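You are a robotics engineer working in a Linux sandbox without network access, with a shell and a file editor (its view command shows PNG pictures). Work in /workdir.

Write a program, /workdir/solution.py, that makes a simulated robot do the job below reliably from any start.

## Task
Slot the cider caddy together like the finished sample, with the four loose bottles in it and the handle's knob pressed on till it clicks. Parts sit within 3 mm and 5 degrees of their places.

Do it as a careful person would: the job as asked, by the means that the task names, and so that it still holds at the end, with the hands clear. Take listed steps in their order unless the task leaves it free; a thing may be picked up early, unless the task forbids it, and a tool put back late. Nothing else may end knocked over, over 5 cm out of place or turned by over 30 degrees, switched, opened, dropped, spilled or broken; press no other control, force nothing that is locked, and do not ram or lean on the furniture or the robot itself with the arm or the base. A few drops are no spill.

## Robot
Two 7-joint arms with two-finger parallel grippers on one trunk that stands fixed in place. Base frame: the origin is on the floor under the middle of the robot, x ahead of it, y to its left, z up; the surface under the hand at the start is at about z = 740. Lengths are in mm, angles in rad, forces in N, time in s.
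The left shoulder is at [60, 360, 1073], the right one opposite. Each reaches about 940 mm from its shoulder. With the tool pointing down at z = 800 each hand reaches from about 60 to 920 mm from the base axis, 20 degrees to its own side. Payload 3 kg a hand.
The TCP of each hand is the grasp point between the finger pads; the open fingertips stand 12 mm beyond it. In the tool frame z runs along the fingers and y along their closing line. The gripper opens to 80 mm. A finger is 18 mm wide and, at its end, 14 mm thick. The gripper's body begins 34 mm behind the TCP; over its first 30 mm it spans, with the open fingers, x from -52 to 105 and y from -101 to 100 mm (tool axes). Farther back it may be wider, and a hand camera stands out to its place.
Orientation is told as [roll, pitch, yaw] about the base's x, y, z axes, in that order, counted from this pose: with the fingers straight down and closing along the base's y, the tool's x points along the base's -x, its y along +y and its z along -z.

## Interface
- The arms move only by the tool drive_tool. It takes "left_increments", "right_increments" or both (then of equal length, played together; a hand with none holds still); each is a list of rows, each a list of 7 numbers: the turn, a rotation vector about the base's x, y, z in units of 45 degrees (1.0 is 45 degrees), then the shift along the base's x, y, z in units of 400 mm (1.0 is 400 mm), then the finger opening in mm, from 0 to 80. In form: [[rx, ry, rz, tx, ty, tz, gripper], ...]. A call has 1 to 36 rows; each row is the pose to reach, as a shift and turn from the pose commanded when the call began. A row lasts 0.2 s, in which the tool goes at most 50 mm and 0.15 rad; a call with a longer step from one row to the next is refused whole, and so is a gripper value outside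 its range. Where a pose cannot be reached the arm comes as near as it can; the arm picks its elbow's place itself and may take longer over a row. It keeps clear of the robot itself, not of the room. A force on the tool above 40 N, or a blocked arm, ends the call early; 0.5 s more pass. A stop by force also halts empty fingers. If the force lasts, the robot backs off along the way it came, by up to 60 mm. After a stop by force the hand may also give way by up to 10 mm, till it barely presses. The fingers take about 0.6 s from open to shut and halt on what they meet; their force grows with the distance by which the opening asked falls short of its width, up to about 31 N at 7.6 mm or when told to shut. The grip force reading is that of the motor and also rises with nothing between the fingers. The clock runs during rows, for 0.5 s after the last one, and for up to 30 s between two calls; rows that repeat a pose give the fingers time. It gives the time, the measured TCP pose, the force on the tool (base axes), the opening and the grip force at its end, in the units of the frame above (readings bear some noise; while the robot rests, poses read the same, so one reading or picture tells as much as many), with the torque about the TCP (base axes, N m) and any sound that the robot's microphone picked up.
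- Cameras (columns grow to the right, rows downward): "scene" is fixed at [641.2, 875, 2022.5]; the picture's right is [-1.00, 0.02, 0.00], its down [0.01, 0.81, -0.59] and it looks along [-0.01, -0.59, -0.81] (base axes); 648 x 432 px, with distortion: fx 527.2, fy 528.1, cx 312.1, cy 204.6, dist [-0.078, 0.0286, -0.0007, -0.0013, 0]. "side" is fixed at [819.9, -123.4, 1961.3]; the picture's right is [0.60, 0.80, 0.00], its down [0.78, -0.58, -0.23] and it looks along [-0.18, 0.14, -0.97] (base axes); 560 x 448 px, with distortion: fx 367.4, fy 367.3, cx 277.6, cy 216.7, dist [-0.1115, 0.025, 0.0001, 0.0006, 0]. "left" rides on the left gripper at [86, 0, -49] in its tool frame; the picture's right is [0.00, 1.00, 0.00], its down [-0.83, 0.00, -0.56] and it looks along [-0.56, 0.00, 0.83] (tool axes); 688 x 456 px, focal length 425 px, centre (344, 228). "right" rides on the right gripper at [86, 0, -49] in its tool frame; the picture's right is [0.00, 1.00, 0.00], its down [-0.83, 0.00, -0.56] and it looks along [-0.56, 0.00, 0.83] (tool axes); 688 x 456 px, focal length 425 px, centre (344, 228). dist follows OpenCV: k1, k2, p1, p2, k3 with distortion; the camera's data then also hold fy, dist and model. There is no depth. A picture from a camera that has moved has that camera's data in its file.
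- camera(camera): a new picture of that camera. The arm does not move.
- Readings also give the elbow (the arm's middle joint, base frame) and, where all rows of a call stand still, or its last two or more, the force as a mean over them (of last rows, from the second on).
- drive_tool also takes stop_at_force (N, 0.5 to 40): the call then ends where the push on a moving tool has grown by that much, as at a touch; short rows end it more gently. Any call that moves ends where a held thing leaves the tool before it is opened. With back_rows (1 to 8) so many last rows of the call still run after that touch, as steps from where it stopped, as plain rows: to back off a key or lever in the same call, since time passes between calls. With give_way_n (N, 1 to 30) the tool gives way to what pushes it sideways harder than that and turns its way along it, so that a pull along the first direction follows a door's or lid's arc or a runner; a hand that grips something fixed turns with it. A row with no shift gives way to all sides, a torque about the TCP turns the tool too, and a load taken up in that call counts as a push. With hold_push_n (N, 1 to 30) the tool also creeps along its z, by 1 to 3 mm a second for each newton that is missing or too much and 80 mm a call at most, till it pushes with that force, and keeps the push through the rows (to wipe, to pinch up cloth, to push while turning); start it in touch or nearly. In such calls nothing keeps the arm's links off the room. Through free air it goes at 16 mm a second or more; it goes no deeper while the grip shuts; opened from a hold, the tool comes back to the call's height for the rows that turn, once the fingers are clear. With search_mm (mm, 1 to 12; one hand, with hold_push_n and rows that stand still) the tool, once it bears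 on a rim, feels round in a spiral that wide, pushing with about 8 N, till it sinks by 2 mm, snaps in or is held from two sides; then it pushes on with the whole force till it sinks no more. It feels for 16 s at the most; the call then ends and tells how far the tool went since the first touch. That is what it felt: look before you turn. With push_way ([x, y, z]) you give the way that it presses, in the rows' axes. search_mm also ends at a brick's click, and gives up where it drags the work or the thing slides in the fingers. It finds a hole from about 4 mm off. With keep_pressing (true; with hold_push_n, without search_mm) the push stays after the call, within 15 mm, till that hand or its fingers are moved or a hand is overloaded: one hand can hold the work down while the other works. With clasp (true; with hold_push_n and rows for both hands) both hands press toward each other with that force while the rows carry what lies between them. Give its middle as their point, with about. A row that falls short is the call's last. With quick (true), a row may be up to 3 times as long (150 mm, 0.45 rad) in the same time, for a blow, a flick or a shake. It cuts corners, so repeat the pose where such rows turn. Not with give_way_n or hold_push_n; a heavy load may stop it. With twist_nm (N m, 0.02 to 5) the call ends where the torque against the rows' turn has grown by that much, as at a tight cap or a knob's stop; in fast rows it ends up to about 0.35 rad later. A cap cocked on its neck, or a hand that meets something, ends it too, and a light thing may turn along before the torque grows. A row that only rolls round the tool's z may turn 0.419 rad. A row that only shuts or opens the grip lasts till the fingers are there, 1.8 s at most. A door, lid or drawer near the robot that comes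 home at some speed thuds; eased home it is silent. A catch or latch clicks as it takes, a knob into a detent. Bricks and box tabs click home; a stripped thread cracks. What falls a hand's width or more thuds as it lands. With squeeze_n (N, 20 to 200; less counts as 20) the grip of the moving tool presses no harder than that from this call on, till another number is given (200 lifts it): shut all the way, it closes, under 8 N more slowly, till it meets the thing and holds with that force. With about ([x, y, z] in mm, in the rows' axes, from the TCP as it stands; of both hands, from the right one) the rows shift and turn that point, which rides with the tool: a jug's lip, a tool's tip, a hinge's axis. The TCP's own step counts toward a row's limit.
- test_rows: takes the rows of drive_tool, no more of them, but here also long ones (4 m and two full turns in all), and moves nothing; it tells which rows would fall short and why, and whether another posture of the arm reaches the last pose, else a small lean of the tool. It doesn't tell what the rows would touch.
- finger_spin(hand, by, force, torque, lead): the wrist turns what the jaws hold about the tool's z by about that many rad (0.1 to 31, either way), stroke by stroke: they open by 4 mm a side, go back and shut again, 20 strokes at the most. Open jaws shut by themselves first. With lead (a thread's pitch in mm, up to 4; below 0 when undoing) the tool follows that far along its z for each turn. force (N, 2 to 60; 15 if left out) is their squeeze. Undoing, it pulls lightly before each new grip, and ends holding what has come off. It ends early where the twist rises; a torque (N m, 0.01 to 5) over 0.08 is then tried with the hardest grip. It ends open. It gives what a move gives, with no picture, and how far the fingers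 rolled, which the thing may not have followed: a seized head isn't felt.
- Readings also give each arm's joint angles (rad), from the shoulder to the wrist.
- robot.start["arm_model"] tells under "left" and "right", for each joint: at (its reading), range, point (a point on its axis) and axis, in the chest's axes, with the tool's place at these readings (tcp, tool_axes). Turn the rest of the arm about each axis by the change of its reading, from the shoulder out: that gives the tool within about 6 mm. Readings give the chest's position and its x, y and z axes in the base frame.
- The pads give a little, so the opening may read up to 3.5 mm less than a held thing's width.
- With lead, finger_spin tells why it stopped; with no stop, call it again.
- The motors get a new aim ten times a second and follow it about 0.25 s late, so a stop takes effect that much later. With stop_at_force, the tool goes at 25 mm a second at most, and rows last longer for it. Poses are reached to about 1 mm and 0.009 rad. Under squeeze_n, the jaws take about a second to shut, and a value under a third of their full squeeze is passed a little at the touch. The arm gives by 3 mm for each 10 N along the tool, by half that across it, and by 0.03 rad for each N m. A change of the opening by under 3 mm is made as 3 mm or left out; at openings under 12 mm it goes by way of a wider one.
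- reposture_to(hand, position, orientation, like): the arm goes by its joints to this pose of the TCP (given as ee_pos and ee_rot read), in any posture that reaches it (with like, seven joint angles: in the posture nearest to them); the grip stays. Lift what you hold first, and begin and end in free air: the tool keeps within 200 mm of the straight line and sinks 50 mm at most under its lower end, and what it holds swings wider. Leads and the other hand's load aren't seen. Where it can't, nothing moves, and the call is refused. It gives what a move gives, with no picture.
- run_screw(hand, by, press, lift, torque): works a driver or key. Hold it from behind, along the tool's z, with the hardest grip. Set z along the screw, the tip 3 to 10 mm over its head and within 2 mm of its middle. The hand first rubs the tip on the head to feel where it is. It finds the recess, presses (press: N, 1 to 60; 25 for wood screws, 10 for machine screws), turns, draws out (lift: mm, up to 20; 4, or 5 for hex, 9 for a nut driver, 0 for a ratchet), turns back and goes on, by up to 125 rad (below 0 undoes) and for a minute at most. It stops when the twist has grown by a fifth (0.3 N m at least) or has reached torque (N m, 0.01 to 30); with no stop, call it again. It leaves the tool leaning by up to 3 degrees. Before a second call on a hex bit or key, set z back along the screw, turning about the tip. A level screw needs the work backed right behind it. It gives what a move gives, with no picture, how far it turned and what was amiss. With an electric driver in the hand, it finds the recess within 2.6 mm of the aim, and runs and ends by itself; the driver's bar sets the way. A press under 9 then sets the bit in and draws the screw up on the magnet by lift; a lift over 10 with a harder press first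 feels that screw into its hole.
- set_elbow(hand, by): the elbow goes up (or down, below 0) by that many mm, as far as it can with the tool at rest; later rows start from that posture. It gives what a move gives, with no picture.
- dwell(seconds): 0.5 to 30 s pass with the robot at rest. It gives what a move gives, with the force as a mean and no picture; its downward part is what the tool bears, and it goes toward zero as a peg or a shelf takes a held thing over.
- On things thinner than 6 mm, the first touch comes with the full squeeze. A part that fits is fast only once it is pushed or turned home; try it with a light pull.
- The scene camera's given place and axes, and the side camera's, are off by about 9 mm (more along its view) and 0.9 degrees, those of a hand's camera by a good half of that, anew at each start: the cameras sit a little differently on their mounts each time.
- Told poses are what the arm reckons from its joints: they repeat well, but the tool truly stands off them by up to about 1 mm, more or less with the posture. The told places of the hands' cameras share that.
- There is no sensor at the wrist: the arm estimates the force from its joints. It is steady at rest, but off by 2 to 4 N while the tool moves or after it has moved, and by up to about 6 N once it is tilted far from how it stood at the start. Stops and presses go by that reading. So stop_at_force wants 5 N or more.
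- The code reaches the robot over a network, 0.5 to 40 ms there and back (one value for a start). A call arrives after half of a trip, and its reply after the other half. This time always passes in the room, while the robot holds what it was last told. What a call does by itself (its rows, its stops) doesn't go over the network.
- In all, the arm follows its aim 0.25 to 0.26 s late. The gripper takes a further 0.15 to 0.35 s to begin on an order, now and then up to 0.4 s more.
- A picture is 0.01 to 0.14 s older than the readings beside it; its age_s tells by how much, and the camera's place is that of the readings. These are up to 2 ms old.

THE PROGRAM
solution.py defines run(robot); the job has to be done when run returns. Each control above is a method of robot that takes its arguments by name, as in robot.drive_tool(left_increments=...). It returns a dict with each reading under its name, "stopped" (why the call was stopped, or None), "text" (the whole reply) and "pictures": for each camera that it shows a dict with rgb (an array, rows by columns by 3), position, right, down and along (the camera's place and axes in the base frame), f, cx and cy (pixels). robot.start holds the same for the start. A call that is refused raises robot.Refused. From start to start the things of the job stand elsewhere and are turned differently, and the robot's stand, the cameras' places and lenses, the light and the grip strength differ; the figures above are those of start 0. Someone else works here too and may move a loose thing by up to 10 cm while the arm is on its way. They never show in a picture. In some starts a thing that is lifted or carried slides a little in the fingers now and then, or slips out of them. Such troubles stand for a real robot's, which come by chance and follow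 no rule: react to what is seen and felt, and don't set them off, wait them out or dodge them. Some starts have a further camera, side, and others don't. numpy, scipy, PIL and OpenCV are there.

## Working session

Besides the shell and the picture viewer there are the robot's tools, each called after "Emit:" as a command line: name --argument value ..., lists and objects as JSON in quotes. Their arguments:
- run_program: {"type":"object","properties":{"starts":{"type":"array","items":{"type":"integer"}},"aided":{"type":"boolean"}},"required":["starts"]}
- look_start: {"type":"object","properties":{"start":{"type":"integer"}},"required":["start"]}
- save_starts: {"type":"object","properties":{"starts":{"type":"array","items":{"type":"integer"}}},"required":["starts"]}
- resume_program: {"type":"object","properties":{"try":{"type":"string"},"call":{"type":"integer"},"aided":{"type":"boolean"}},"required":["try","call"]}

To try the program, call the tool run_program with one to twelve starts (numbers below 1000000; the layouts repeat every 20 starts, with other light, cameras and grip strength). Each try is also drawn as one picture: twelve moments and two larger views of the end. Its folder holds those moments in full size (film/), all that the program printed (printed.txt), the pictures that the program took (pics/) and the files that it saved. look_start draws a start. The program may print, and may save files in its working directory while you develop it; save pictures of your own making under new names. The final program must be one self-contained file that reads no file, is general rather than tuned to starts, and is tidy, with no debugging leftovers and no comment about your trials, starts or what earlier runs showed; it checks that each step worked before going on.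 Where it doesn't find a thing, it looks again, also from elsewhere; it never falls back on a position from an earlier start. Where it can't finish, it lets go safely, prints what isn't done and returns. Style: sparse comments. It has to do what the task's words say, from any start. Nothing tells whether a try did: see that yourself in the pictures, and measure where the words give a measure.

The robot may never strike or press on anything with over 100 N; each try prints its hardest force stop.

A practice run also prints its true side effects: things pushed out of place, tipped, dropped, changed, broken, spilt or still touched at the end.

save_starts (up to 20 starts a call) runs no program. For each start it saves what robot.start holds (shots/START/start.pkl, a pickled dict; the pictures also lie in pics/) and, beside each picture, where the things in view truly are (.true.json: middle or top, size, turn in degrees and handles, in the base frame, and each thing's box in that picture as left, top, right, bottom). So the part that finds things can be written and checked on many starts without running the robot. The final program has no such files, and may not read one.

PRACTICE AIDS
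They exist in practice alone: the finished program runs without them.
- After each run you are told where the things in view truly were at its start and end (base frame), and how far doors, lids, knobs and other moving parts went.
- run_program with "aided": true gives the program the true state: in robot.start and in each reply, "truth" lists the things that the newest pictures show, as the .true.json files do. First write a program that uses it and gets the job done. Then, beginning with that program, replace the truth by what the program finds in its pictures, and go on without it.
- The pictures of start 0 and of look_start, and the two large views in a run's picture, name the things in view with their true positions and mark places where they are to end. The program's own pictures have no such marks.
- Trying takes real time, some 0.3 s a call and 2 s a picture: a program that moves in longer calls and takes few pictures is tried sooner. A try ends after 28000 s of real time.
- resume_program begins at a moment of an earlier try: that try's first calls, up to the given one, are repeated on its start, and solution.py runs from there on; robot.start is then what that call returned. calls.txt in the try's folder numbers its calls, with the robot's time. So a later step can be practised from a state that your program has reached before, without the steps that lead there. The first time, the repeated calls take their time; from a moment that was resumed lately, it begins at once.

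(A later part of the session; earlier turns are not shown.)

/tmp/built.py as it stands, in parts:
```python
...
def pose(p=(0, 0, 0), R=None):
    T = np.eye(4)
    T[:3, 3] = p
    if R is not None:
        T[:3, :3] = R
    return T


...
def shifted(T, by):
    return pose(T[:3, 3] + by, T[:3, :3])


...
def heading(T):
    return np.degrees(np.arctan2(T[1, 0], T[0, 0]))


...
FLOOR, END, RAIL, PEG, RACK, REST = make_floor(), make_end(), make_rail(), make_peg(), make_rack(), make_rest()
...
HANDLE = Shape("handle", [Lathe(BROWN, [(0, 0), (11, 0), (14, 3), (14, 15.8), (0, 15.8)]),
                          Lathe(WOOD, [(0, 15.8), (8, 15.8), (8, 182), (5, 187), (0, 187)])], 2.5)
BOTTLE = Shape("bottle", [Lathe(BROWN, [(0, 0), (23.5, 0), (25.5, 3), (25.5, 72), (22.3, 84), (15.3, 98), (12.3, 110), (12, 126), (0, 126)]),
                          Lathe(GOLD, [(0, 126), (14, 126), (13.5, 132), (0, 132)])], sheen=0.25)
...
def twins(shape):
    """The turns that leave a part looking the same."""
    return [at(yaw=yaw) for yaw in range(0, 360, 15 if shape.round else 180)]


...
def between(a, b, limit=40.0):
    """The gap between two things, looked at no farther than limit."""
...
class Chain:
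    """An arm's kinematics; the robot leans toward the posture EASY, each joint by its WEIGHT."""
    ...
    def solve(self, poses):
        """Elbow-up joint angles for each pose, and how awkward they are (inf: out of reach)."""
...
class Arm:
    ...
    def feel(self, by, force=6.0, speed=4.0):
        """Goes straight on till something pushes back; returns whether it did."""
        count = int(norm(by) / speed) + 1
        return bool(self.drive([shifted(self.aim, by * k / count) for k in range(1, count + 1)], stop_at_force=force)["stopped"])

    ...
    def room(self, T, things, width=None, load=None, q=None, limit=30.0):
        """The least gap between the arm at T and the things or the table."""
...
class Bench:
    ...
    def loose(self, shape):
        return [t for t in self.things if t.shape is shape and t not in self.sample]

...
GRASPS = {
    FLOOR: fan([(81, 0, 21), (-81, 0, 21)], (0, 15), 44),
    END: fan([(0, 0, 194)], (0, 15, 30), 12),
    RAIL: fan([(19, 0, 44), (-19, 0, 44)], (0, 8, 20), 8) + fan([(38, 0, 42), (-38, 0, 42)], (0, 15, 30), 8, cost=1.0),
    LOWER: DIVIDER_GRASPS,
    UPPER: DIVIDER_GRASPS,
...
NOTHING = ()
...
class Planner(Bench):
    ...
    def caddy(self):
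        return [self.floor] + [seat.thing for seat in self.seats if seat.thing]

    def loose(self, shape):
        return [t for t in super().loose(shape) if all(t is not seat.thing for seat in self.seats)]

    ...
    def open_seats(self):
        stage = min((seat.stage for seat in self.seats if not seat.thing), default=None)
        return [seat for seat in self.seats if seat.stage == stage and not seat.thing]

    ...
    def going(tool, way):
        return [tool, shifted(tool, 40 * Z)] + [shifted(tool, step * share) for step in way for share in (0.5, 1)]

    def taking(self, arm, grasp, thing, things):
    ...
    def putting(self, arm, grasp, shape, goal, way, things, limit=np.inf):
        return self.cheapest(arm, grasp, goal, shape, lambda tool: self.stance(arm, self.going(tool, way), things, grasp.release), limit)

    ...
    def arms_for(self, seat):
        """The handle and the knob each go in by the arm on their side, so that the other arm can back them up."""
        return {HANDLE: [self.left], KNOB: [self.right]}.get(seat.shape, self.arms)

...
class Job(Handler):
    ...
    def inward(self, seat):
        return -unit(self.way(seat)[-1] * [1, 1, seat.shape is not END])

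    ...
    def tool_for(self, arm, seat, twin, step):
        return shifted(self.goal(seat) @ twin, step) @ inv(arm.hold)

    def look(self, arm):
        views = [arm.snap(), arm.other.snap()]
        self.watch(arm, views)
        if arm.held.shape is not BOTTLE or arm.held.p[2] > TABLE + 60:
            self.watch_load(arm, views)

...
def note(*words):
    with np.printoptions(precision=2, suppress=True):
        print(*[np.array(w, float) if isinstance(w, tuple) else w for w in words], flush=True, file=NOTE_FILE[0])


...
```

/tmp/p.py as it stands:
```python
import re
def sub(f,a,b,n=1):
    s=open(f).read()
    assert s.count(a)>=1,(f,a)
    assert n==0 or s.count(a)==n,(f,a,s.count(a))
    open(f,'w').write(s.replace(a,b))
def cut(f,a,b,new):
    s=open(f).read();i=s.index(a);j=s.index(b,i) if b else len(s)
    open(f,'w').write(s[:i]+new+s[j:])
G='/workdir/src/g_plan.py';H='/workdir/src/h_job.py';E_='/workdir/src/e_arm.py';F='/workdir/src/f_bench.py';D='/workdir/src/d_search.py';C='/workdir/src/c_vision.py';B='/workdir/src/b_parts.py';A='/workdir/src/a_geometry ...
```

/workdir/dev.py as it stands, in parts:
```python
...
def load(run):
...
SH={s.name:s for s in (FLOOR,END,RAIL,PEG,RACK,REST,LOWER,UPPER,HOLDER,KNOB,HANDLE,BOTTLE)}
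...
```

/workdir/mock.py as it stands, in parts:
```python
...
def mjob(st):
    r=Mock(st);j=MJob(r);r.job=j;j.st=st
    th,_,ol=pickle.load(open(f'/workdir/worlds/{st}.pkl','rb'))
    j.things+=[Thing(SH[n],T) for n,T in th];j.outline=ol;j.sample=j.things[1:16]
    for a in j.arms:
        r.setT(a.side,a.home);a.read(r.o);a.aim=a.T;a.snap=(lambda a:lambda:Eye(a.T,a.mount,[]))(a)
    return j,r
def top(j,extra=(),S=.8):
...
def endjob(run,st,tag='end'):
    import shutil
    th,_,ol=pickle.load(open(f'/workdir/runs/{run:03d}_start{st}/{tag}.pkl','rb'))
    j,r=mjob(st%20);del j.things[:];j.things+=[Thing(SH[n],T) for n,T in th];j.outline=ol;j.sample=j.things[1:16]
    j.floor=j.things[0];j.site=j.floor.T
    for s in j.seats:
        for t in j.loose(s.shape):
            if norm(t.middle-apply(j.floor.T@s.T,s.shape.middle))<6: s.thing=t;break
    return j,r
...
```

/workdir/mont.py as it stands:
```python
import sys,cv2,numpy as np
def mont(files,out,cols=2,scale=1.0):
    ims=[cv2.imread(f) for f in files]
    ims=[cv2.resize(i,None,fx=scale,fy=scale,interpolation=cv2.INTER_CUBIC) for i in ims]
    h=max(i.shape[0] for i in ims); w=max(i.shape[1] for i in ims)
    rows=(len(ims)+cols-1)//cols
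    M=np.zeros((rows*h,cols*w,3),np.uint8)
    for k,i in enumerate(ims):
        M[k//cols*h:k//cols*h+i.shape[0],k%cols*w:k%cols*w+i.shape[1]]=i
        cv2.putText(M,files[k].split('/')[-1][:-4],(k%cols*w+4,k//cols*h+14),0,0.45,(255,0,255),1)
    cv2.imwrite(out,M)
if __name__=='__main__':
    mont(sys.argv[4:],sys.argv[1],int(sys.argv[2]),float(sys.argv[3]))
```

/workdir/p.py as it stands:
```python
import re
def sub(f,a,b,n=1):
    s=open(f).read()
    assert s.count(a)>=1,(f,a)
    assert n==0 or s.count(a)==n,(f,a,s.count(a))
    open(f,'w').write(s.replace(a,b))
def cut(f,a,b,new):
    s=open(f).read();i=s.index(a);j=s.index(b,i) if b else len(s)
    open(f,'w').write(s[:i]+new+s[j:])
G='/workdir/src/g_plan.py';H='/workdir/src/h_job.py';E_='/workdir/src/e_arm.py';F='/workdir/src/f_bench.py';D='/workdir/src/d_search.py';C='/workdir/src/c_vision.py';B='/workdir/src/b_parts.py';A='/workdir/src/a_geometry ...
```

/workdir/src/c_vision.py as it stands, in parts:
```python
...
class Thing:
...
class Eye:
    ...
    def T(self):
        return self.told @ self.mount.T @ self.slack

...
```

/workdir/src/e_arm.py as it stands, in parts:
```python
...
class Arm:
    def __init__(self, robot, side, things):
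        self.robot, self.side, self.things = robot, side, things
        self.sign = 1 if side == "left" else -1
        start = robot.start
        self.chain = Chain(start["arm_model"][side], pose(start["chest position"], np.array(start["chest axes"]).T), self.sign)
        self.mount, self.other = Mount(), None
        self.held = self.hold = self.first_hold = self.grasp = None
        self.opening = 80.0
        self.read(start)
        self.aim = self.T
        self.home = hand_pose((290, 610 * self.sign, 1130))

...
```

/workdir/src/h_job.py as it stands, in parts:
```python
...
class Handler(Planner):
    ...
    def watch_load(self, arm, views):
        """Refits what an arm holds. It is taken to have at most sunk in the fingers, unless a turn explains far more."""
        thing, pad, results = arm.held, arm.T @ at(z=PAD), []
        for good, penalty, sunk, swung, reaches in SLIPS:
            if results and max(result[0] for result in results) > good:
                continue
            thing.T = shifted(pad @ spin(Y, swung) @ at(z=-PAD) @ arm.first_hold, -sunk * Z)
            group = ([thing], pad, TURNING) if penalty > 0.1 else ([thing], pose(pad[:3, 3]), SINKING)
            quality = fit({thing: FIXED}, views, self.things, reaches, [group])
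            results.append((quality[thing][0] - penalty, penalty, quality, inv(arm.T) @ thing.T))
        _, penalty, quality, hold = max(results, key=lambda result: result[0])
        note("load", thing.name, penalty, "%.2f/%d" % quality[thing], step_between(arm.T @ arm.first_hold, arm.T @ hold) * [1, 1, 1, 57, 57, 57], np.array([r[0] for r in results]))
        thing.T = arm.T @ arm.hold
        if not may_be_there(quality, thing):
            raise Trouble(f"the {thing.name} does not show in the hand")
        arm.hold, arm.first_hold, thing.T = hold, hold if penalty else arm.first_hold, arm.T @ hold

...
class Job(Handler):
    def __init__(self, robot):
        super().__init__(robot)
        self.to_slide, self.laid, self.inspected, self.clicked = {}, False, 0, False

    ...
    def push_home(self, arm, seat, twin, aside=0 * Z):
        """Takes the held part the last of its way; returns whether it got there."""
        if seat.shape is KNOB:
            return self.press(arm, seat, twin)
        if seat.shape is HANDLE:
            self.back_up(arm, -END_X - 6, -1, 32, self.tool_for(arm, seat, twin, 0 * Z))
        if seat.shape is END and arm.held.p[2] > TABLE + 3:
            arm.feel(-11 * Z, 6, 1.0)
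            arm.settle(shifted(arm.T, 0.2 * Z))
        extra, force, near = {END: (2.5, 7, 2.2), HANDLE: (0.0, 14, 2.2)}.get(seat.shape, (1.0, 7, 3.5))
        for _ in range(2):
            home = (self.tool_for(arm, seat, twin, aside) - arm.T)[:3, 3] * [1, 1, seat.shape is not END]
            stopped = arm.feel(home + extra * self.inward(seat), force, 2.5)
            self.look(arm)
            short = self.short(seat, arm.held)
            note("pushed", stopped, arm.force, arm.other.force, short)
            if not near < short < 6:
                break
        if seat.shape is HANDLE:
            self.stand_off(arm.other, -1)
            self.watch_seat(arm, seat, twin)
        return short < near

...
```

```bash
cd /workdir && cat > q.py <<'EOF'
from p import *
sub(H,"            if results and max(result[0] for result in results) > good:","            if results and max(result[0] for result in results) > good * (0.55 if thing.shape is BOTTLE else 1):")
cut(H,"        extra, force, near = {END","        if seat.shape is HANDLE:\n            self.stand_off",'''        extra, force, near = {END: (2.5, 7, 2.2), HANDLE: (0.0, 14, 2.2)}.get(seat.shape, (1.0, 7, 11))
        for _ in range(2):
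            home = (self.tool_for(arm, seat, twin, aside) - arm.T)[:3, 3] * [1, 1, seat.shape is not END]
            stopped = arm.feel(home + extra * self.inward(seat), force, 2.5)
            self.look(arm)
            short = self.short(seat, arm.held)
            note("pushed", stopped, arm.force, arm.other.force, short)
            if not 2.2 < short < 6:
                break
''')
EOF
python3 q.py; cat > e5.py <<'EOF'
# e5.py run start tag : why the open seat has no plan, from a real state
from mock import *
def real(run,st,tag):
    d=f'/workdir/runs/{run:03d}_start{st}/';w=pickle.load(open(d+tag+'.pkl','rb'));meta=pickle.load(open(d+tag+'.meta','rb'))
    j,r=mjob(st%20);del j.things[:];j.things+=[Thing(SH[n],T) for n,T in w[0]];j.outline=w[2];j.sample=[j.things[k] for k in meta['sample']]
    j.floor=j.things[meta['floor'] or 0];j.site=meta['site'];j.laid=meta['laid'];j.inspected=meta['inspected']
    for s,k in zip(j.seats,meta['seats']): s.thing=None if k is None else j.things[k]
    for a in j.arms: a.chain=Chain(meta['start']['arm_model'][a.side],pose(meta['start']['chest position'],np.array(meta['start']['chest axes']).T),a.sign)
    return j
if __name__=='__main__':
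  j=real(int(sys.argv[1]),int(sys.argv[2]),sys.argv[3])
  for seat in j.open_seats()[:1]:
    goal,way=j.goal(seat),j.way(seat);print(seat.shape.name,goal[:3,3],'site',j.site[:3,3],heading(j.site),'floor',j.floor.p,heading(j.floor.T))
    for t in j.loose(seat.shape):
        things=[x for x in j.things if x is not t];path=[Thing(seat.shape,shifted(goal,step*sh)) for step in way for sh in (0,.5,1)]
        print('blocked',[(x.name,round(min(between(p,x,9) for p in path),1)) for x in things if x not in j.caddy() and min(between(p,x,9) for p in path)<9])
        for a in j.arms_for(seat):
            for g in GRASPS[seat.shape]:
                print(a.side,g.T[:3,2],'take %.1f'%j.taking(a,g,t,things)[0],'put %.1f'%j.putting(a,g,seat.shape,goal,way,things)[0])
  cv2.imwrite(f'v/a{sys.argv[2]}.png',top(j,S=.55))
EOF
ls runs/021_start13/*.meta runs/021_start17/*.meta | sed 's/.*\///' | tr '\n' ' '; python3 e5.py 21 13 s08;  python3 e5.py 21 17 s22; python3 mont.py v/m.png 2 1 v/a13.png v/a17.png
```

```text
s01.meta s02.meta s03.meta s04.meta s05.meta s06.meta s07.meta s08.meta s01.meta s02.meta s03.meta s04.meta s05.meta s06.meta s07.meta s08.meta s09.meta s10.meta s11.meta s12.meta s13.meta s14.meta s15.meta s16.meta s17.meta s18.meta s19.meta s20.meta s21.meta s22.meta end [574.92 -32.94 739.76] site [621.62  24.87 740.22] 50.01483213060201 floor [621.38  22.46 739.74] 50.012243994526635
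blocked [('holder', np.float64(2.0))]
left [ 0.  0. -1.] take inf put 0.0
left [ 0.26  0.   -0.97] take inf put 0.0
left [-0.26  0.   -0.97] take inf put 0.0
left [ 0.5   0.   -0.87] take 3.2 put 1.5
left [-0.5   0.   -0.87] take 3.7 put 1.0
right [ 0.  0. -1.] take 0.1 put 0.3
right [ 0.26  0.   -0.97] take 0.1 put 0.4
right [-0.26  0.   -0.97] take 0.5 put 0.2
right [ 0.5   0.   -0.87] take 0.6 put 0.4
right [-0.5   0.   -0.87] take 0.7 put 0.2
handle [548.75 121.65 919.88] site [574.61  31.   739.65] 105.99451276799307 floor [574.25  31.15 739.76] 105.85682439544362
blocked []
left [ 1.  0. -0.] take 0.3 put inf
left [-1.  0. -0.] take 1.4 put inf
```

View /workdir/v/m.png

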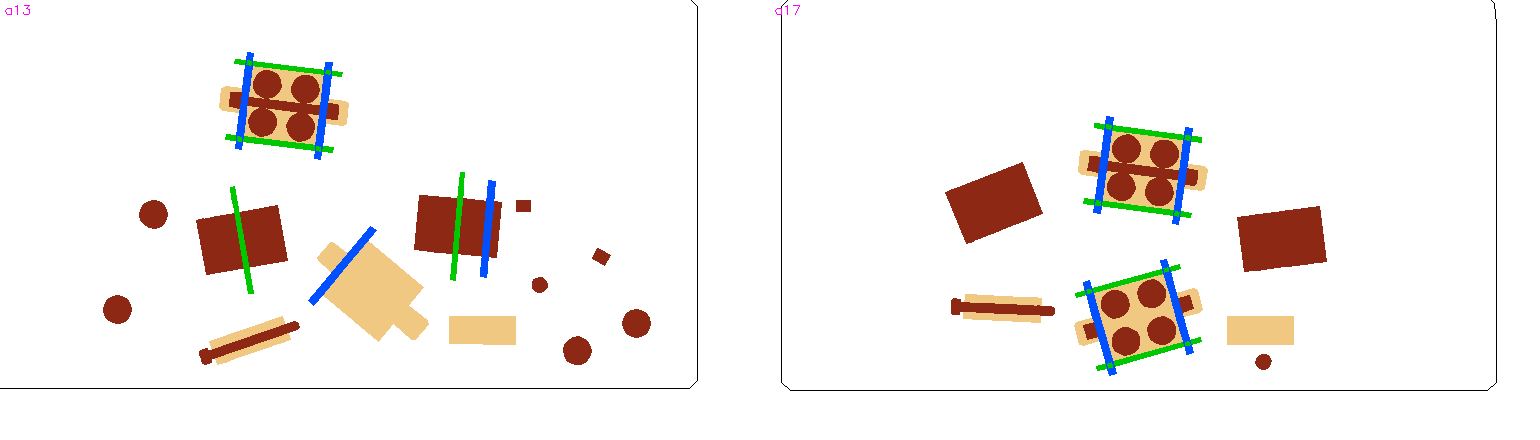

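```bash
cd /workdir && cat > e6.py <<'EOF'
from e5 import *
j=real(21,17,'s22');seat=j.open_seats()[0];goal,way=j.goal(seat),j.way(seat);a=j.left;t=j.loose(HANDLE)[0];things=[x for x in j.things if x is not t]
print(a.chain.range.T)
for G_ in (goal,j.site@seat.T):
 for g in GRASPS[HANDLE]:
  for tw in twins(HANDLE):
    tool=G_@tw@g.T
    if tool[2,2]<-.6:
        poses=j.going(tool,way);q,aw=a.chain.solve(poses)
        print(tool[:3,2],tool[:3,0],aw,[round(a.room(T,things,g.release,NOTHING,qq,14)) for T,qq in zip(poses,q)],q[np.argmax(aw)])
EOF
python3 e6.py
```

```text
[[-2.86 -1.73 -2.86  0.1  -2.86 -0.58 -3.65]
 [ 2.86  1.73  2.86  3.04  2.86  3.12  2.08]]
[-0.68 -0.19 -0.71] [-0.27  0.96  0.  ] [0. 0. 0. 0. 0. 0.] [2, 2, 14, 14, 14, 14] [-0.22  0.68  0.65  1.66  0.09  1.54 -0.89]
[-0.48 -0.13 -0.87] [-0.27  0.96  0.  ] [0. 0. 0. 0. 0. 0.] [2, 2, 14, 14, 14, 14] [-0.21  0.5   0.63  1.86  0.04  1.28 -0.9 ]
[-0.25 -0.07 -0.97] [-0.27  0.96  0.  ] [0.   0.   0.   0.2  0.   0.14] [2, 7, 14, 14, 14, 14] [-0.25  0.04  0.34  2.4   0.09  0.95 -1.27]
[-0.  0. -1.] [-0.27  0.96  0.  ] [0.   0.   0.32 0.82 0.27 0.75] [2, 12, 14, 14, 14, 14] [-0.15 -0.07  0.28  2.58  0.03  0.63 -1.2 ]
[ 0.25  0.07 -0.97] [-0.27  0.96  0.  ] [0.02 0.   1.1  2.05 1.01 1.93] [2, 7, 14, 14, 14, 14] [-0.1  -0.12  0.21  2.74 -0.26  0.29 -0.94]
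[ 0.48  0.13 -0.87] [-0.27  0.96  0.  ] [0.15 0.2  1.62 2.94 1.51 2.76] [2, 2, 14, 14, 14, 14] [-0.31 -0.1   0.29  2.71 -1.38  0.1   0.05]
[ 0.68  0.19 -0.71] [-0.27  0.96  0.  ] [0.52 0.46 1.42 2.66 1.32 2.49] [2, 2, 14, 14, 14, 14] [-0.15 -0.1   0.24  2.66 -2.2   0.29  0.92]
[-0.  0. -1.] [ 0.27 -0.96 -0.  ] [ inf  inf  inf 1.85  inf 1.98] [2, 12, 14, 14, 14, 14] [ 0.09  0.22  0.37  2.22 -0.12  0.72  2.38]
[ 0.25  0.07 -0.97] [ 0.27 -0.96 -0.  ] [1.73  inf  inf  inf  inf  inf] [2, 7, 14, 14, 14, 14] [-0.13  0.09  0.61  2.33 -0.42  0.58 -3.63]
[ 0.48  0.13 -0.87] [ 0.27 -0.96 -0.  ] [0.14 0.72  inf  inf  inf  inf] [2, 2, 14, 14, 14, 14] [-0.14  0.    0.39  2.58 -1.22  0.27  3.24]
[ 0.68  0.19 -0.71] [ 0.27 -0.96 -0.  ] [0.52 0.46 1.42  inf 1.32  inf] [2, 2, 14, 14, 14, 14] [-0.07 -0.1   0.15  2.67 -2.2   0.29  4.05]
[-0.68 -0.19 -0.71] [ 0.27 -0.96 -0.  ] [ inf  inf 1.99 1.52  inf 1.59] [2, 2, 14, 14, 14, 14] [0.04 0.6  0.32 1.65 0.26 1.57 2.12]
[-0.48 -0.13 -0.87] [ 0.27 -0.96 -0.  ] [ inf  inf  inf 1.55  inf 1.63] [2, 2, 14, 14, 14, 14] [0.04 0.44 0.35 1.86 0.17 1.29 2.15]
[-0.25 -0.07 -0.97] [ 0.27 -0.96 -0.  ] [ inf  inf  inf 1.63  inf 1.73] [2, 7, 14, 14, 14, 14] [0.06 0.31 0.37 2.05 0.07 1.   2.22]
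[-0.68 -0.19 -0.71] [-0.28  0.96  0.  ] [0. 0. 0. 0. 0. 0.] [2, 2, 14, 14, 14, 14] [-0.23  0.68  0.65  1.66  0.09  1.54 -0.89]
[-0.48 -0.14 -0.87] [-0.28  0.96  0.  ] [0. 0. 0. 0. 0. 0.] [2, 2, 14, 14, 14, 14] [-0.21  0.5   0.63  1.87  0.04  1.27 -0.89]
[-0.25 -0.07 -0.97] [-0.28  0.96  0.  ] [0.   0.   0.   0.2  0.   0.14] [2, 7, 14, 14, 14, 14] [-0.25  0.05  0.34  2.4   0.1   0.95 -1.27]
[-0.  0. -1.] [-0.28  0.96  0.  ] [0.   0.   0.31 0.81 0.27 0.75] [2, 12, 14, 14, 14, 14] [-0.15 -0.07  0.28  2.58  0.03  0.63 -1.19]
[ 0.25  0.07 -0.97] [-0.28  0.96  0.  ] [0.01 0.   1.08 2.03 0.99 1.91] [2, 7, 14, 14, 14, 14] [-0.1  -0.12  0.22  2.74 -0.26  0.29 -0.93]
[ 0.48  0.14 -0.87] [-0.28  0.96  0.  ] [0.13 0.19 1.58 2.91 1.47 2.72] [2, 2, 14, 14, 14, 14] [-0.31 -0.1   0.3   2.71 -1.38  0.11  0.05]
[ 0.68  0.2  -0.71] [-0.28  0.96  0.  ] [0.5  0.45 1.38 2.62 1.27 2.46] [2, 2, 14, 14, 14, 14] [-0.16 -0.1   0.25  2.67 -2.18  0.29  0.91]
[-0.  0. -1.] [ 0.28 -0.96 -0.  ] [ inf  inf  inf 1.89  inf  inf] [2, 12, 14, 14, 14, 14] [ 0.09  0.22  0.37  2.22 -0.12  0.72  2.39]
[ 0.25  0.07 -0.97] [ 0.28 -0.96 -0.  ] [1.69  inf  inf  inf  inf  inf] [2, 7, 14, 14, 14, 14] [-0.13  0.09  0.62  2.33 -0.42  0.59 -3.62]
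[ 0.48  0.14 -0.87] [ 0.28 -0.96 -0.  ] [0.12 0.69  inf  inf  inf  inf] [2, 2, 14, 14, 14, 14] [-0.13  0.    0.39  2.58 -1.21  0.28  3.24]
[ 0.68  0.2  -0.71] [ 0.28 -0.96 -0.  ] [0.5  0.45 1.38  inf 1.27  inf] [2, 2, 14, 14, 14, 14] [-0.07 -0.1   0.16  2.67 -2.18  0.3   4.05]
[-0.68 -0.19 -0.71] [ 0.28 -0.96 -0.  ] [ inf  inf  inf 1.53  inf 1.61] [2, 2, 14, 14, 14, 14] [0.04 0.6  0.32 1.66 0.26 1.57 2.13]
[-0.48 -0.14 -0.87] [ 0.28 -0.96 -0.  ] [ inf  inf  inf 1.57  inf 1.65] [2, 2, 14, 14, 14, 14] [0.04 0.44 0.35 1.86 0.18 1.28 2.15]
[-0.25 -0.07 -0.97] [ 0.28 -0.96 -0.  ] [ inf  inf  inf 1.66  inf 1.75] [2, 7, 14, 14, 14, 14] [0.06 0.31 0.37 2.05 0.07 1.   2.23]
```

```bash
cd /workdir && wc -l src/*.py && cat p.py && cat bexp.sh
```

```text
   241 src/a_geometry.py
    70 src/b_parts.py
    26 src/c0_colour.py
   243 src/c_vision.py
   221 src/d_search.py
   362 src/e_arm.py
   156 src/f_bench.py
   538 src/g_plan.py
   742 src/h_job.py
     8 src/z_note.py
  2607 total
import re
def sub(f,a,b,n=1):
    s=open(f).read()
    assert s.count(a)>=1,(f,a)
    assert n==0 or s.count(a)==n,(f,a,s.count(a))
    open(f,'w').write(s.replace(a,b))
def cut(f,a,b,new):
    s=open(f).read();i=s.index(a);j=s.index(b,i) if b else len(s)
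    open(f,'w').write(s[:i]+new+s[j:])
G='/workdir/src/g_plan.py';H='/workdir/src/h_job.py';E_='/workdir/src/e_arm.py';F='/workdir/src/f_bench.py';D='/workdir/src/d_search.py';C='/workdir/src/c_vision.py';B='/workdir/src/b_parts.py';A='/workdir/src/a_geometry.py'
cd /workdir; cat src/*.py exp.py hooks.py > solution.py
```

```bash
cd /workdir && cat src/a_geometry.py src/b_parts.py
```

```text
"""Slots the cider caddy together with two arms, guided by the hand cameras."""
import itertools
from collections import Counter
from contextlib import suppress

import cv2
import numpy as np
from scipy import ndimage
from scipy.sparse.csgraph import dijkstra
from scipy.spatial.transform import Rotation

TABLE = 740.0
X, Y, Z = np.eye(3)
DOWN = np.diag([-1.0, 1.0, -1.0])
rad = np.radians
norm = np.linalg.norm


# ---------------------------------------------------------------- poses

def pose(p=(0, 0, 0), R=None):
    T = np.eye(4)
    T[:3, 3] = p
    if R is not None:
        T[:3, :3] = R
    return T


def turn(v):
    return cv2.Rodrigues(np.asarray(v, float))[0]


def turn_of(R):
    return Rotation.from_matrix(R[:3, :3]).as_rotvec()


def spin(axis, degrees):
    return pose(R=turn(axis * rad(degrees)))


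def at(x=0.0, y=0.0, z=0.0, yaw=0.0):
    return pose((x, y, z), turn(Z * rad(yaw)))


def inv(T):
    return pose(-T[:3, :3].T @ T[:3, 3], T[:3, :3].T)


def apply(T, points):
    return np.asarray(points, float) @ T[:3, :3].T + T[:3, 3]


def shifted(T, by):
    return pose(T[:3, 3] + by, T[:3, :3])


def trued(T):
    return pose(T[:3, 3], turn(turn_of(T)))


def nudged(T, step):
    return trued(T @ pose(step[:3], turn(step[3:])))


def step_between(A, B):
    D = inv(A) @ B
    return np.r_[D[:3, 3], turn_of(D)]


def gap(A, B):
    step = step_between(A, B)
    return norm(step[:3]), np.degrees(norm(step[3:]))


def blend(A, B, share):
    R = turn(share * turn_of(B[:3, :3] @ A[:3, :3].T)) @ A[:3, :3]
    return pose(A[:3, 3] + share * (B[:3, 3] - A[:3, 3]), R)


def heading(T):
    return np.degrees(np.arctan2(T[1, 0], T[0, 0]))


def unit(v):
    return v / np.maximum(norm(v, axis=-1, keepdims=True), 1e-9)


def wrap(degrees, period=360):
    return (degrees + period / 2) % period - period / 2


# ---------------------------------------------------------------- solids

class Outline:
    """Signed distance to a polygon with holes, from a raster."""
    CELL, RIM = 0.25, 12.0

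    def __init__(self, loops):
        self.low = loops[0].min(0) - self.RIM
        self.high = loops[0].max(0) + self.RIM
        size = ((self.high - self.low) / self.CELL).astype(int) + 2
        solid = np.zeros(size[::-1], np.uint8)
        for k, loop in enumerate(loops):
            corners = np.round((loop - self.low) / self.CELL * 16).astype(np.int32)
            cv2.fillPoly(solid, [corners], int(k == 0), shift=4)
        outer, inner = (cv2.distanceTransform(m, cv2.DIST_L2, cv2.DIST_MASK_PRECISE) for m in (1 - solid, solid))
        self.field = np.where(solid, 1 - inner, outer) * self.CELL

    def distance(self, u, v):
        cu, cv = np.clip(u, self.low[0], self.high[0]), np.clip(v, self.low[1], self.high[1])
        d = self.field[((cv - self.low[1]) / self.CELL + 0.5).astype(int), ((cu - self.low[0]) / self.CELL + 0.5).astype(int)]
        out = np.hypot(u - cu, v - cv)
        return np.where(out > 0, np.maximum(np.hypot(d, out), out + self.RIM), d)


def oriented(loop, sign):
    loop = np.array(loop, float)
    area = np.sum(loop[:, 0] * np.roll(loop[:, 1], -1) - loop[:, 1] * np.roll(loop[:, 0], -1))
    return loop if area * sign > 0 else loop[::-1]


class Prism:
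    """A polygon with holes, drawn out along one axis."""

    def __init__(self, colour, outline, axis, low, high, holes=()):
        self.colour, self.axis, self.low, self.high = colour, axis, low, high
        self.uv = [k for k in range(3) if k != axis]
        loops = [oriented(outline, 1)] + [oriented(h, -1) for h in holes]
        self.outline = Outline(loops)
        self.edges, self.patches = [], []
        w = np.eye(3)[axis]
        for loop in loops:
            corners = np.zeros((len(loop), 3))
            corners[:, self.uv] = loop
            if loop is loops[0]:
                self.patches += [corners + low * w, corners + high * w]
                self.patches += [np.array([a + low * w, b + low * w, b + high * w, a + high * w])
                                 for a, b in zip(corners, np.roll(corners, -1, 0))]
            side = np.roll(loop, -1, 0) - loop
            normals = np.zeros_like(corners)
            normals[:, self.uv] = unit(side[:, ::-1] * [1, -1])
            for k, (a, b) in enumerate(zip(corners, np.roll(corners, -1, 0))):
                self.edges += [(a + low * w, b + low * w, normals[k], -w), (a + high * w, b + high * w, normals[k], w),
                               (a + low * w, a + high * w, normals[k], normals[k - 1])]

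    def distance(self, p):
        flat = self.outline.distance(p[..., self.uv[0]], p[..., self.uv[1]])
        deep = np.abs(p[..., self.axis] - (self.low + self.high) / 2) - (self.high - self.low) / 2
        return np.minimum(np.maximum(flat, deep), 0) + np.hypot(np.maximum(flat, 0), np.maximum(deep, 0))


class Lathe:
    """A profile of (radius, height) turned about z."""
    SIDES = 32

    def __init__(self, colour, profile):
        self.colour = colour
        profile = np.array(profile, float)
        self.outline = Outline([np.r_[profile, profile[::-1] * [-1, 1]]])
        side = np.diff(profile, axis=0)
        normals = unit(side[:, ::-1] * [1, -1])
        step = 2 * np.pi / self.SIDES

        def round_(q, k):
            return np.array([q[0] * np.cos(k * step), q[0] * np.sin(k * step), q[1]])

        self.edges = []
        self.patches = [np.array([round_(q, k) for k in range(0, self.SIDES, 2)]) for q in profile[1:-1]]
        self.patches += [np.array([round_(q, k) for q in profile] + [round_(q, k + self.SIDES / 2) for q in profile[::-1]])
                         for k in range(0, self.SIDES // 2, 2)]
        for k, j in itertools.product(range(self.SIDES), range(1, len(profile) - 1)):
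            self.edges.append((round_(profile[j], k), round_(profile[j], k + 1),
                               round_(normals[j - 1], k + 0.5), round_(normals[j], k + 0.5)))
            if abs(normals[j][0]) > 0.1:
                self.edges.append((round_(profile[j], k), round_(profile[j + 1], k),
                                   round_(normals[j], k - 0.5), round_(normals[j], k + 0.5)))

    def distance(self, p):
        return self.outline.distance(np.hypot(p[..., 0], p[..., 1]), p[..., 2])


def rectangle(u0, u1, v0, v1):
    return [(u0, v0), (u1, v0), (u1, v1), (u0, v1)]


def circle(u, v, radius):
    return [(u + radius * np.cos(a), v + radius * np.sin(a)) for a in np.arange(24) * np.pi / 12]


def mirrored(half):
    return half + [(-u, v) for u, v in half[::-1]]


def block(colour, x, y, z):
    return Prism(colour, rectangle(*x, *y), 2, *z)


class Shape:
    """Solids that move as one, with points along their edges and over their faces."""

    def __init__(self, name, solids, pitch=3.0, sheen=0.03):
        self.name, self.solids, self.sheen = name, solids, sheen
        self.round = isinstance(solids[0], Lathe)
        patches = [patch for solid in solids for patch in solid.patches]
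        self.corners, self.cuts = np.concatenate(patches), np.cumsum([len(patch) for patch in patches])[:-1]
        rows = []
        for solid in solids:
            for a, b, n1, n2 in solid.edges:
                count = max(1, int(norm(b - a) / pitch))
                rows += [np.r_[a + (b - a) * (k + 0.5) / count, unit(b - a), n1, n2, solid.colour] for k in range(count)]
        rows = np.array(rows)
        self.low, self.high = rows[:, :3].min(0), rows[:, :3].max(0)
        self.middle, self.radius = (self.low + self.high) / 2, norm(self.high - self.low) / 2
        rows = rows[self.distance(rows[:, :3] + 0.5 * unit(rows[:, 6:9] + rows[:, 9:12])) > 0.1]
        self.points, self.tangents, self.n1, self.n2 = (rows[:, k:k + 3] for k in (0, 3, 6, 9))
        self.colours = rows[:, 12].astype(int)
        self.crease = np.sum(self.n1 * self.n2, 1) < 0.8
        self.hull = self.points[np.unique(np.round(self.points / 6), axis=0, return_index=True)[1]]

    def distance(self, p):
        return np.min([solid.distance(p) for solid in self.solids], 0)

    def entry(self, eye, points, short=1.0):
        """Share of the way from the eye to each point at which this shape is met; inf where it is not."""
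        way = points - eye
        length = norm(way, axis=1)
        with np.errstate(divide="ignore", invalid="ignore"):
            t0, t1 = (self.low - 0.2 - eye) / way, (self.high + 0.2 - eye) / way
        t = np.maximum(np.minimum(t0, t1).max(1), 0)
        last = np.minimum(np.maximum(t0, t1).min(1), 1 - short / length)
        found = np.full(len(points), np.inf)
        live = np.flatnonzero(t < last)
        for _ in range(60):
            if not len(live):
                break
            d = self.distance(eye + way[live] * t[live, None])
            met = d < -0.2
            found[live[met]] = t[live[met]]
            t[live] += np.maximum(d + 0.3, 0.8) / length[live]
            live = live[~met & (t[live] < last[live])]
        return found


# ---------------------------------------------------------------- the kit (origins: middle of the foot)

GREY, WOOD, BLUE, GREEN, BROWN, GOLD, BLACK = range(7)
SHOULDER, BOARD_TOP = 65.9, 28.0
END_X, PEG_X, RAIL_Y, RAIL_Z, HOLE_Z, CELL = 72.3, 88.9, 69.2, 50.0, 180.0, 34.8


def make_floor():
    half = [(110, -22), (110, 22), (SHOULDER, 22), (SHOULDER, 64)]
    outline = [(SHOULDER, -64), (SHOULDER, -22)] + half
    holes = [rectangle(s * 78.1, s * 99.6, -6.6, 6.6) for s in (1, -1)]
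    solids = [Prism(WOOD, mirrored(outline), 2, 16, BOARD_TOP, holes)]
    for s in (1, -1):
        solids.append(block(WOOD, (s * 42, s * 58), (-60, 60), (0, 16)))
        solids.append(Prism(WOOD, [(s * 110, -22), (s * 116, -18), (s * 116, 18), (s * 110, 22)], 2, 18.5, 25.5))
    return Shape("floor", solids)


def make_end():
    half = [(88, 0), (88, 100), (76, 100), (73.9, 96), (73.9, 75), (64.7, 75), (64.7, 96), (22.3, 190), (13.3, 202.3)]
    return Shape("end", [Prism(BLUE, mirrored(half), 1, -6, 6, [rectangle(-22.7, 22.7, 15.4, 28.6), circle(0, HOLE_Z, 8.6)])])


def make_rail():
    half = [(65.5, 0), (65.5, 25), (79.1, 25), (79.1, 0), (98, 0), (98, 50)]
    return Shape("rail", [Prism(GREEN, mirrored(half), 1, -4, 4)])


def make_divider(name, flip):
    half = [(63, 0), (63, 60), (7, 60), (4.6, 56), (4.6, 30)]
    return Shape(name, [Prism(WOOD, [(u, 60 - v if flip else v) for u, v in mirrored(half)], 1, -4, 4)])


def make_peg():
    half = [(4, 0), (6, 5), (6, 25), (12.9, 25), (12.9, 52)]
    return Shape("peg", [Prism(BROWN, mirrored(half), 1, -10, 10)], 2.0)


def make_rack():
    walls = [(-75, -59.5), (-50.5, -4.5), (4.5, 48.5), (61.5, 75)]
    return Shape("rack", [block(BROWN, (-50, 50), (-75, 75), (0, 8))] + [block(BROWN, (-50, 50), w, (8, 28)) for w in walls])


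def make_rest():
    posts = [block(WOOD, (x - 6, x + 6), (s * 8.8, s * 22), (5, 25)) for x in (-55, 55) for s in (1, -1)]
    return Shape("rest", [block(WOOD, (-70, 70), (-22, 22), (0, 5))] + posts)


FLOOR, END, RAIL, PEG, RACK, REST = make_floor(), make_end(), make_rail(), make_peg(), make_rack(), make_rest()
LOWER, UPPER = make_divider("lower divider", False), make_divider("upper divider", True)
HOLDER = Shape("holder", [Prism(WOOD, rectangle(-60, 60, -25, 25), 2, 0, 30,
                                [rectangle(x - 11, x + 11, -6.6, 6.6) for x in (-30, 30)])])
KNOB = Shape("knob", [Lathe(BROWN, [(0, 16), (8.2, 16), (8.2, 0), (14, 0), (14, 18), (11, 21), (0, 21)])], 2.0)
HANDLE = Shape("handle", [Lathe(BROWN, [(0, 0), (11, 0), (14, 3), (14, 15.8), (0, 15.8)]),
                          Lathe(WOOD, [(0, 15.8), (8, 15.8), (8, 182), (5, 187), (0, 187)])], 2.5)
BOTTLE = Shape("bottle", [Lathe(BROWN, [(0, 0), (23.5, 0), (25.5, 3), (25.5, 72), (22.3, 84), (15.3, 98), (12.3, 110), (12, 126), (0, 126)]),
                          Lathe(GOLD, [(0, 126), (14, 126), (13.5, 132), (0, 132)])], sheen=0.25)

# The gripper, in the tool frame. A finger's pad lies at y = 0; BLIND is the room it may hide from the hand's camera.
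FINGER = Shape("finger", [Prism(BLACK, [(0, 12), (14, 12), (14, -4), (24, -24), (24, -36), (9, -36), (8, -5), (0, -4)], 0, -9.5, 9.5)])
BLIND = Shape("blind", [Prism(BLACK, [(-1, 13.5), (16, 13.5), (17, -4), (27, -24), (27, -40), (-1, -40)], 0, -11, 11)])
PALM = Shape("palm", [
    Prism(GREY, mirrored([(93, -34), (101, -44), (101, -112)]), 0, -21, 21),
    Prism(GREY, circle(0, 0, 47)[::2], 2, -250, -98), block(GREY, (-60, 30), (-92, 92), (-150, -108)),
    block(BLACK, (-52, -21), (-15, 15), (-85, -44)),
    Prism(BLACK, [(21, -88), (68, -66), (68, -54), (88, -40), (112, -68), (92, -88), (21, -104)], 1, -18, 18)])
PAD = 4.0
LENS = pose((86, 0, -48), turn([0, 0, np.pi / 2]) @ turn([-rad(34.2), 0, 0]))
```

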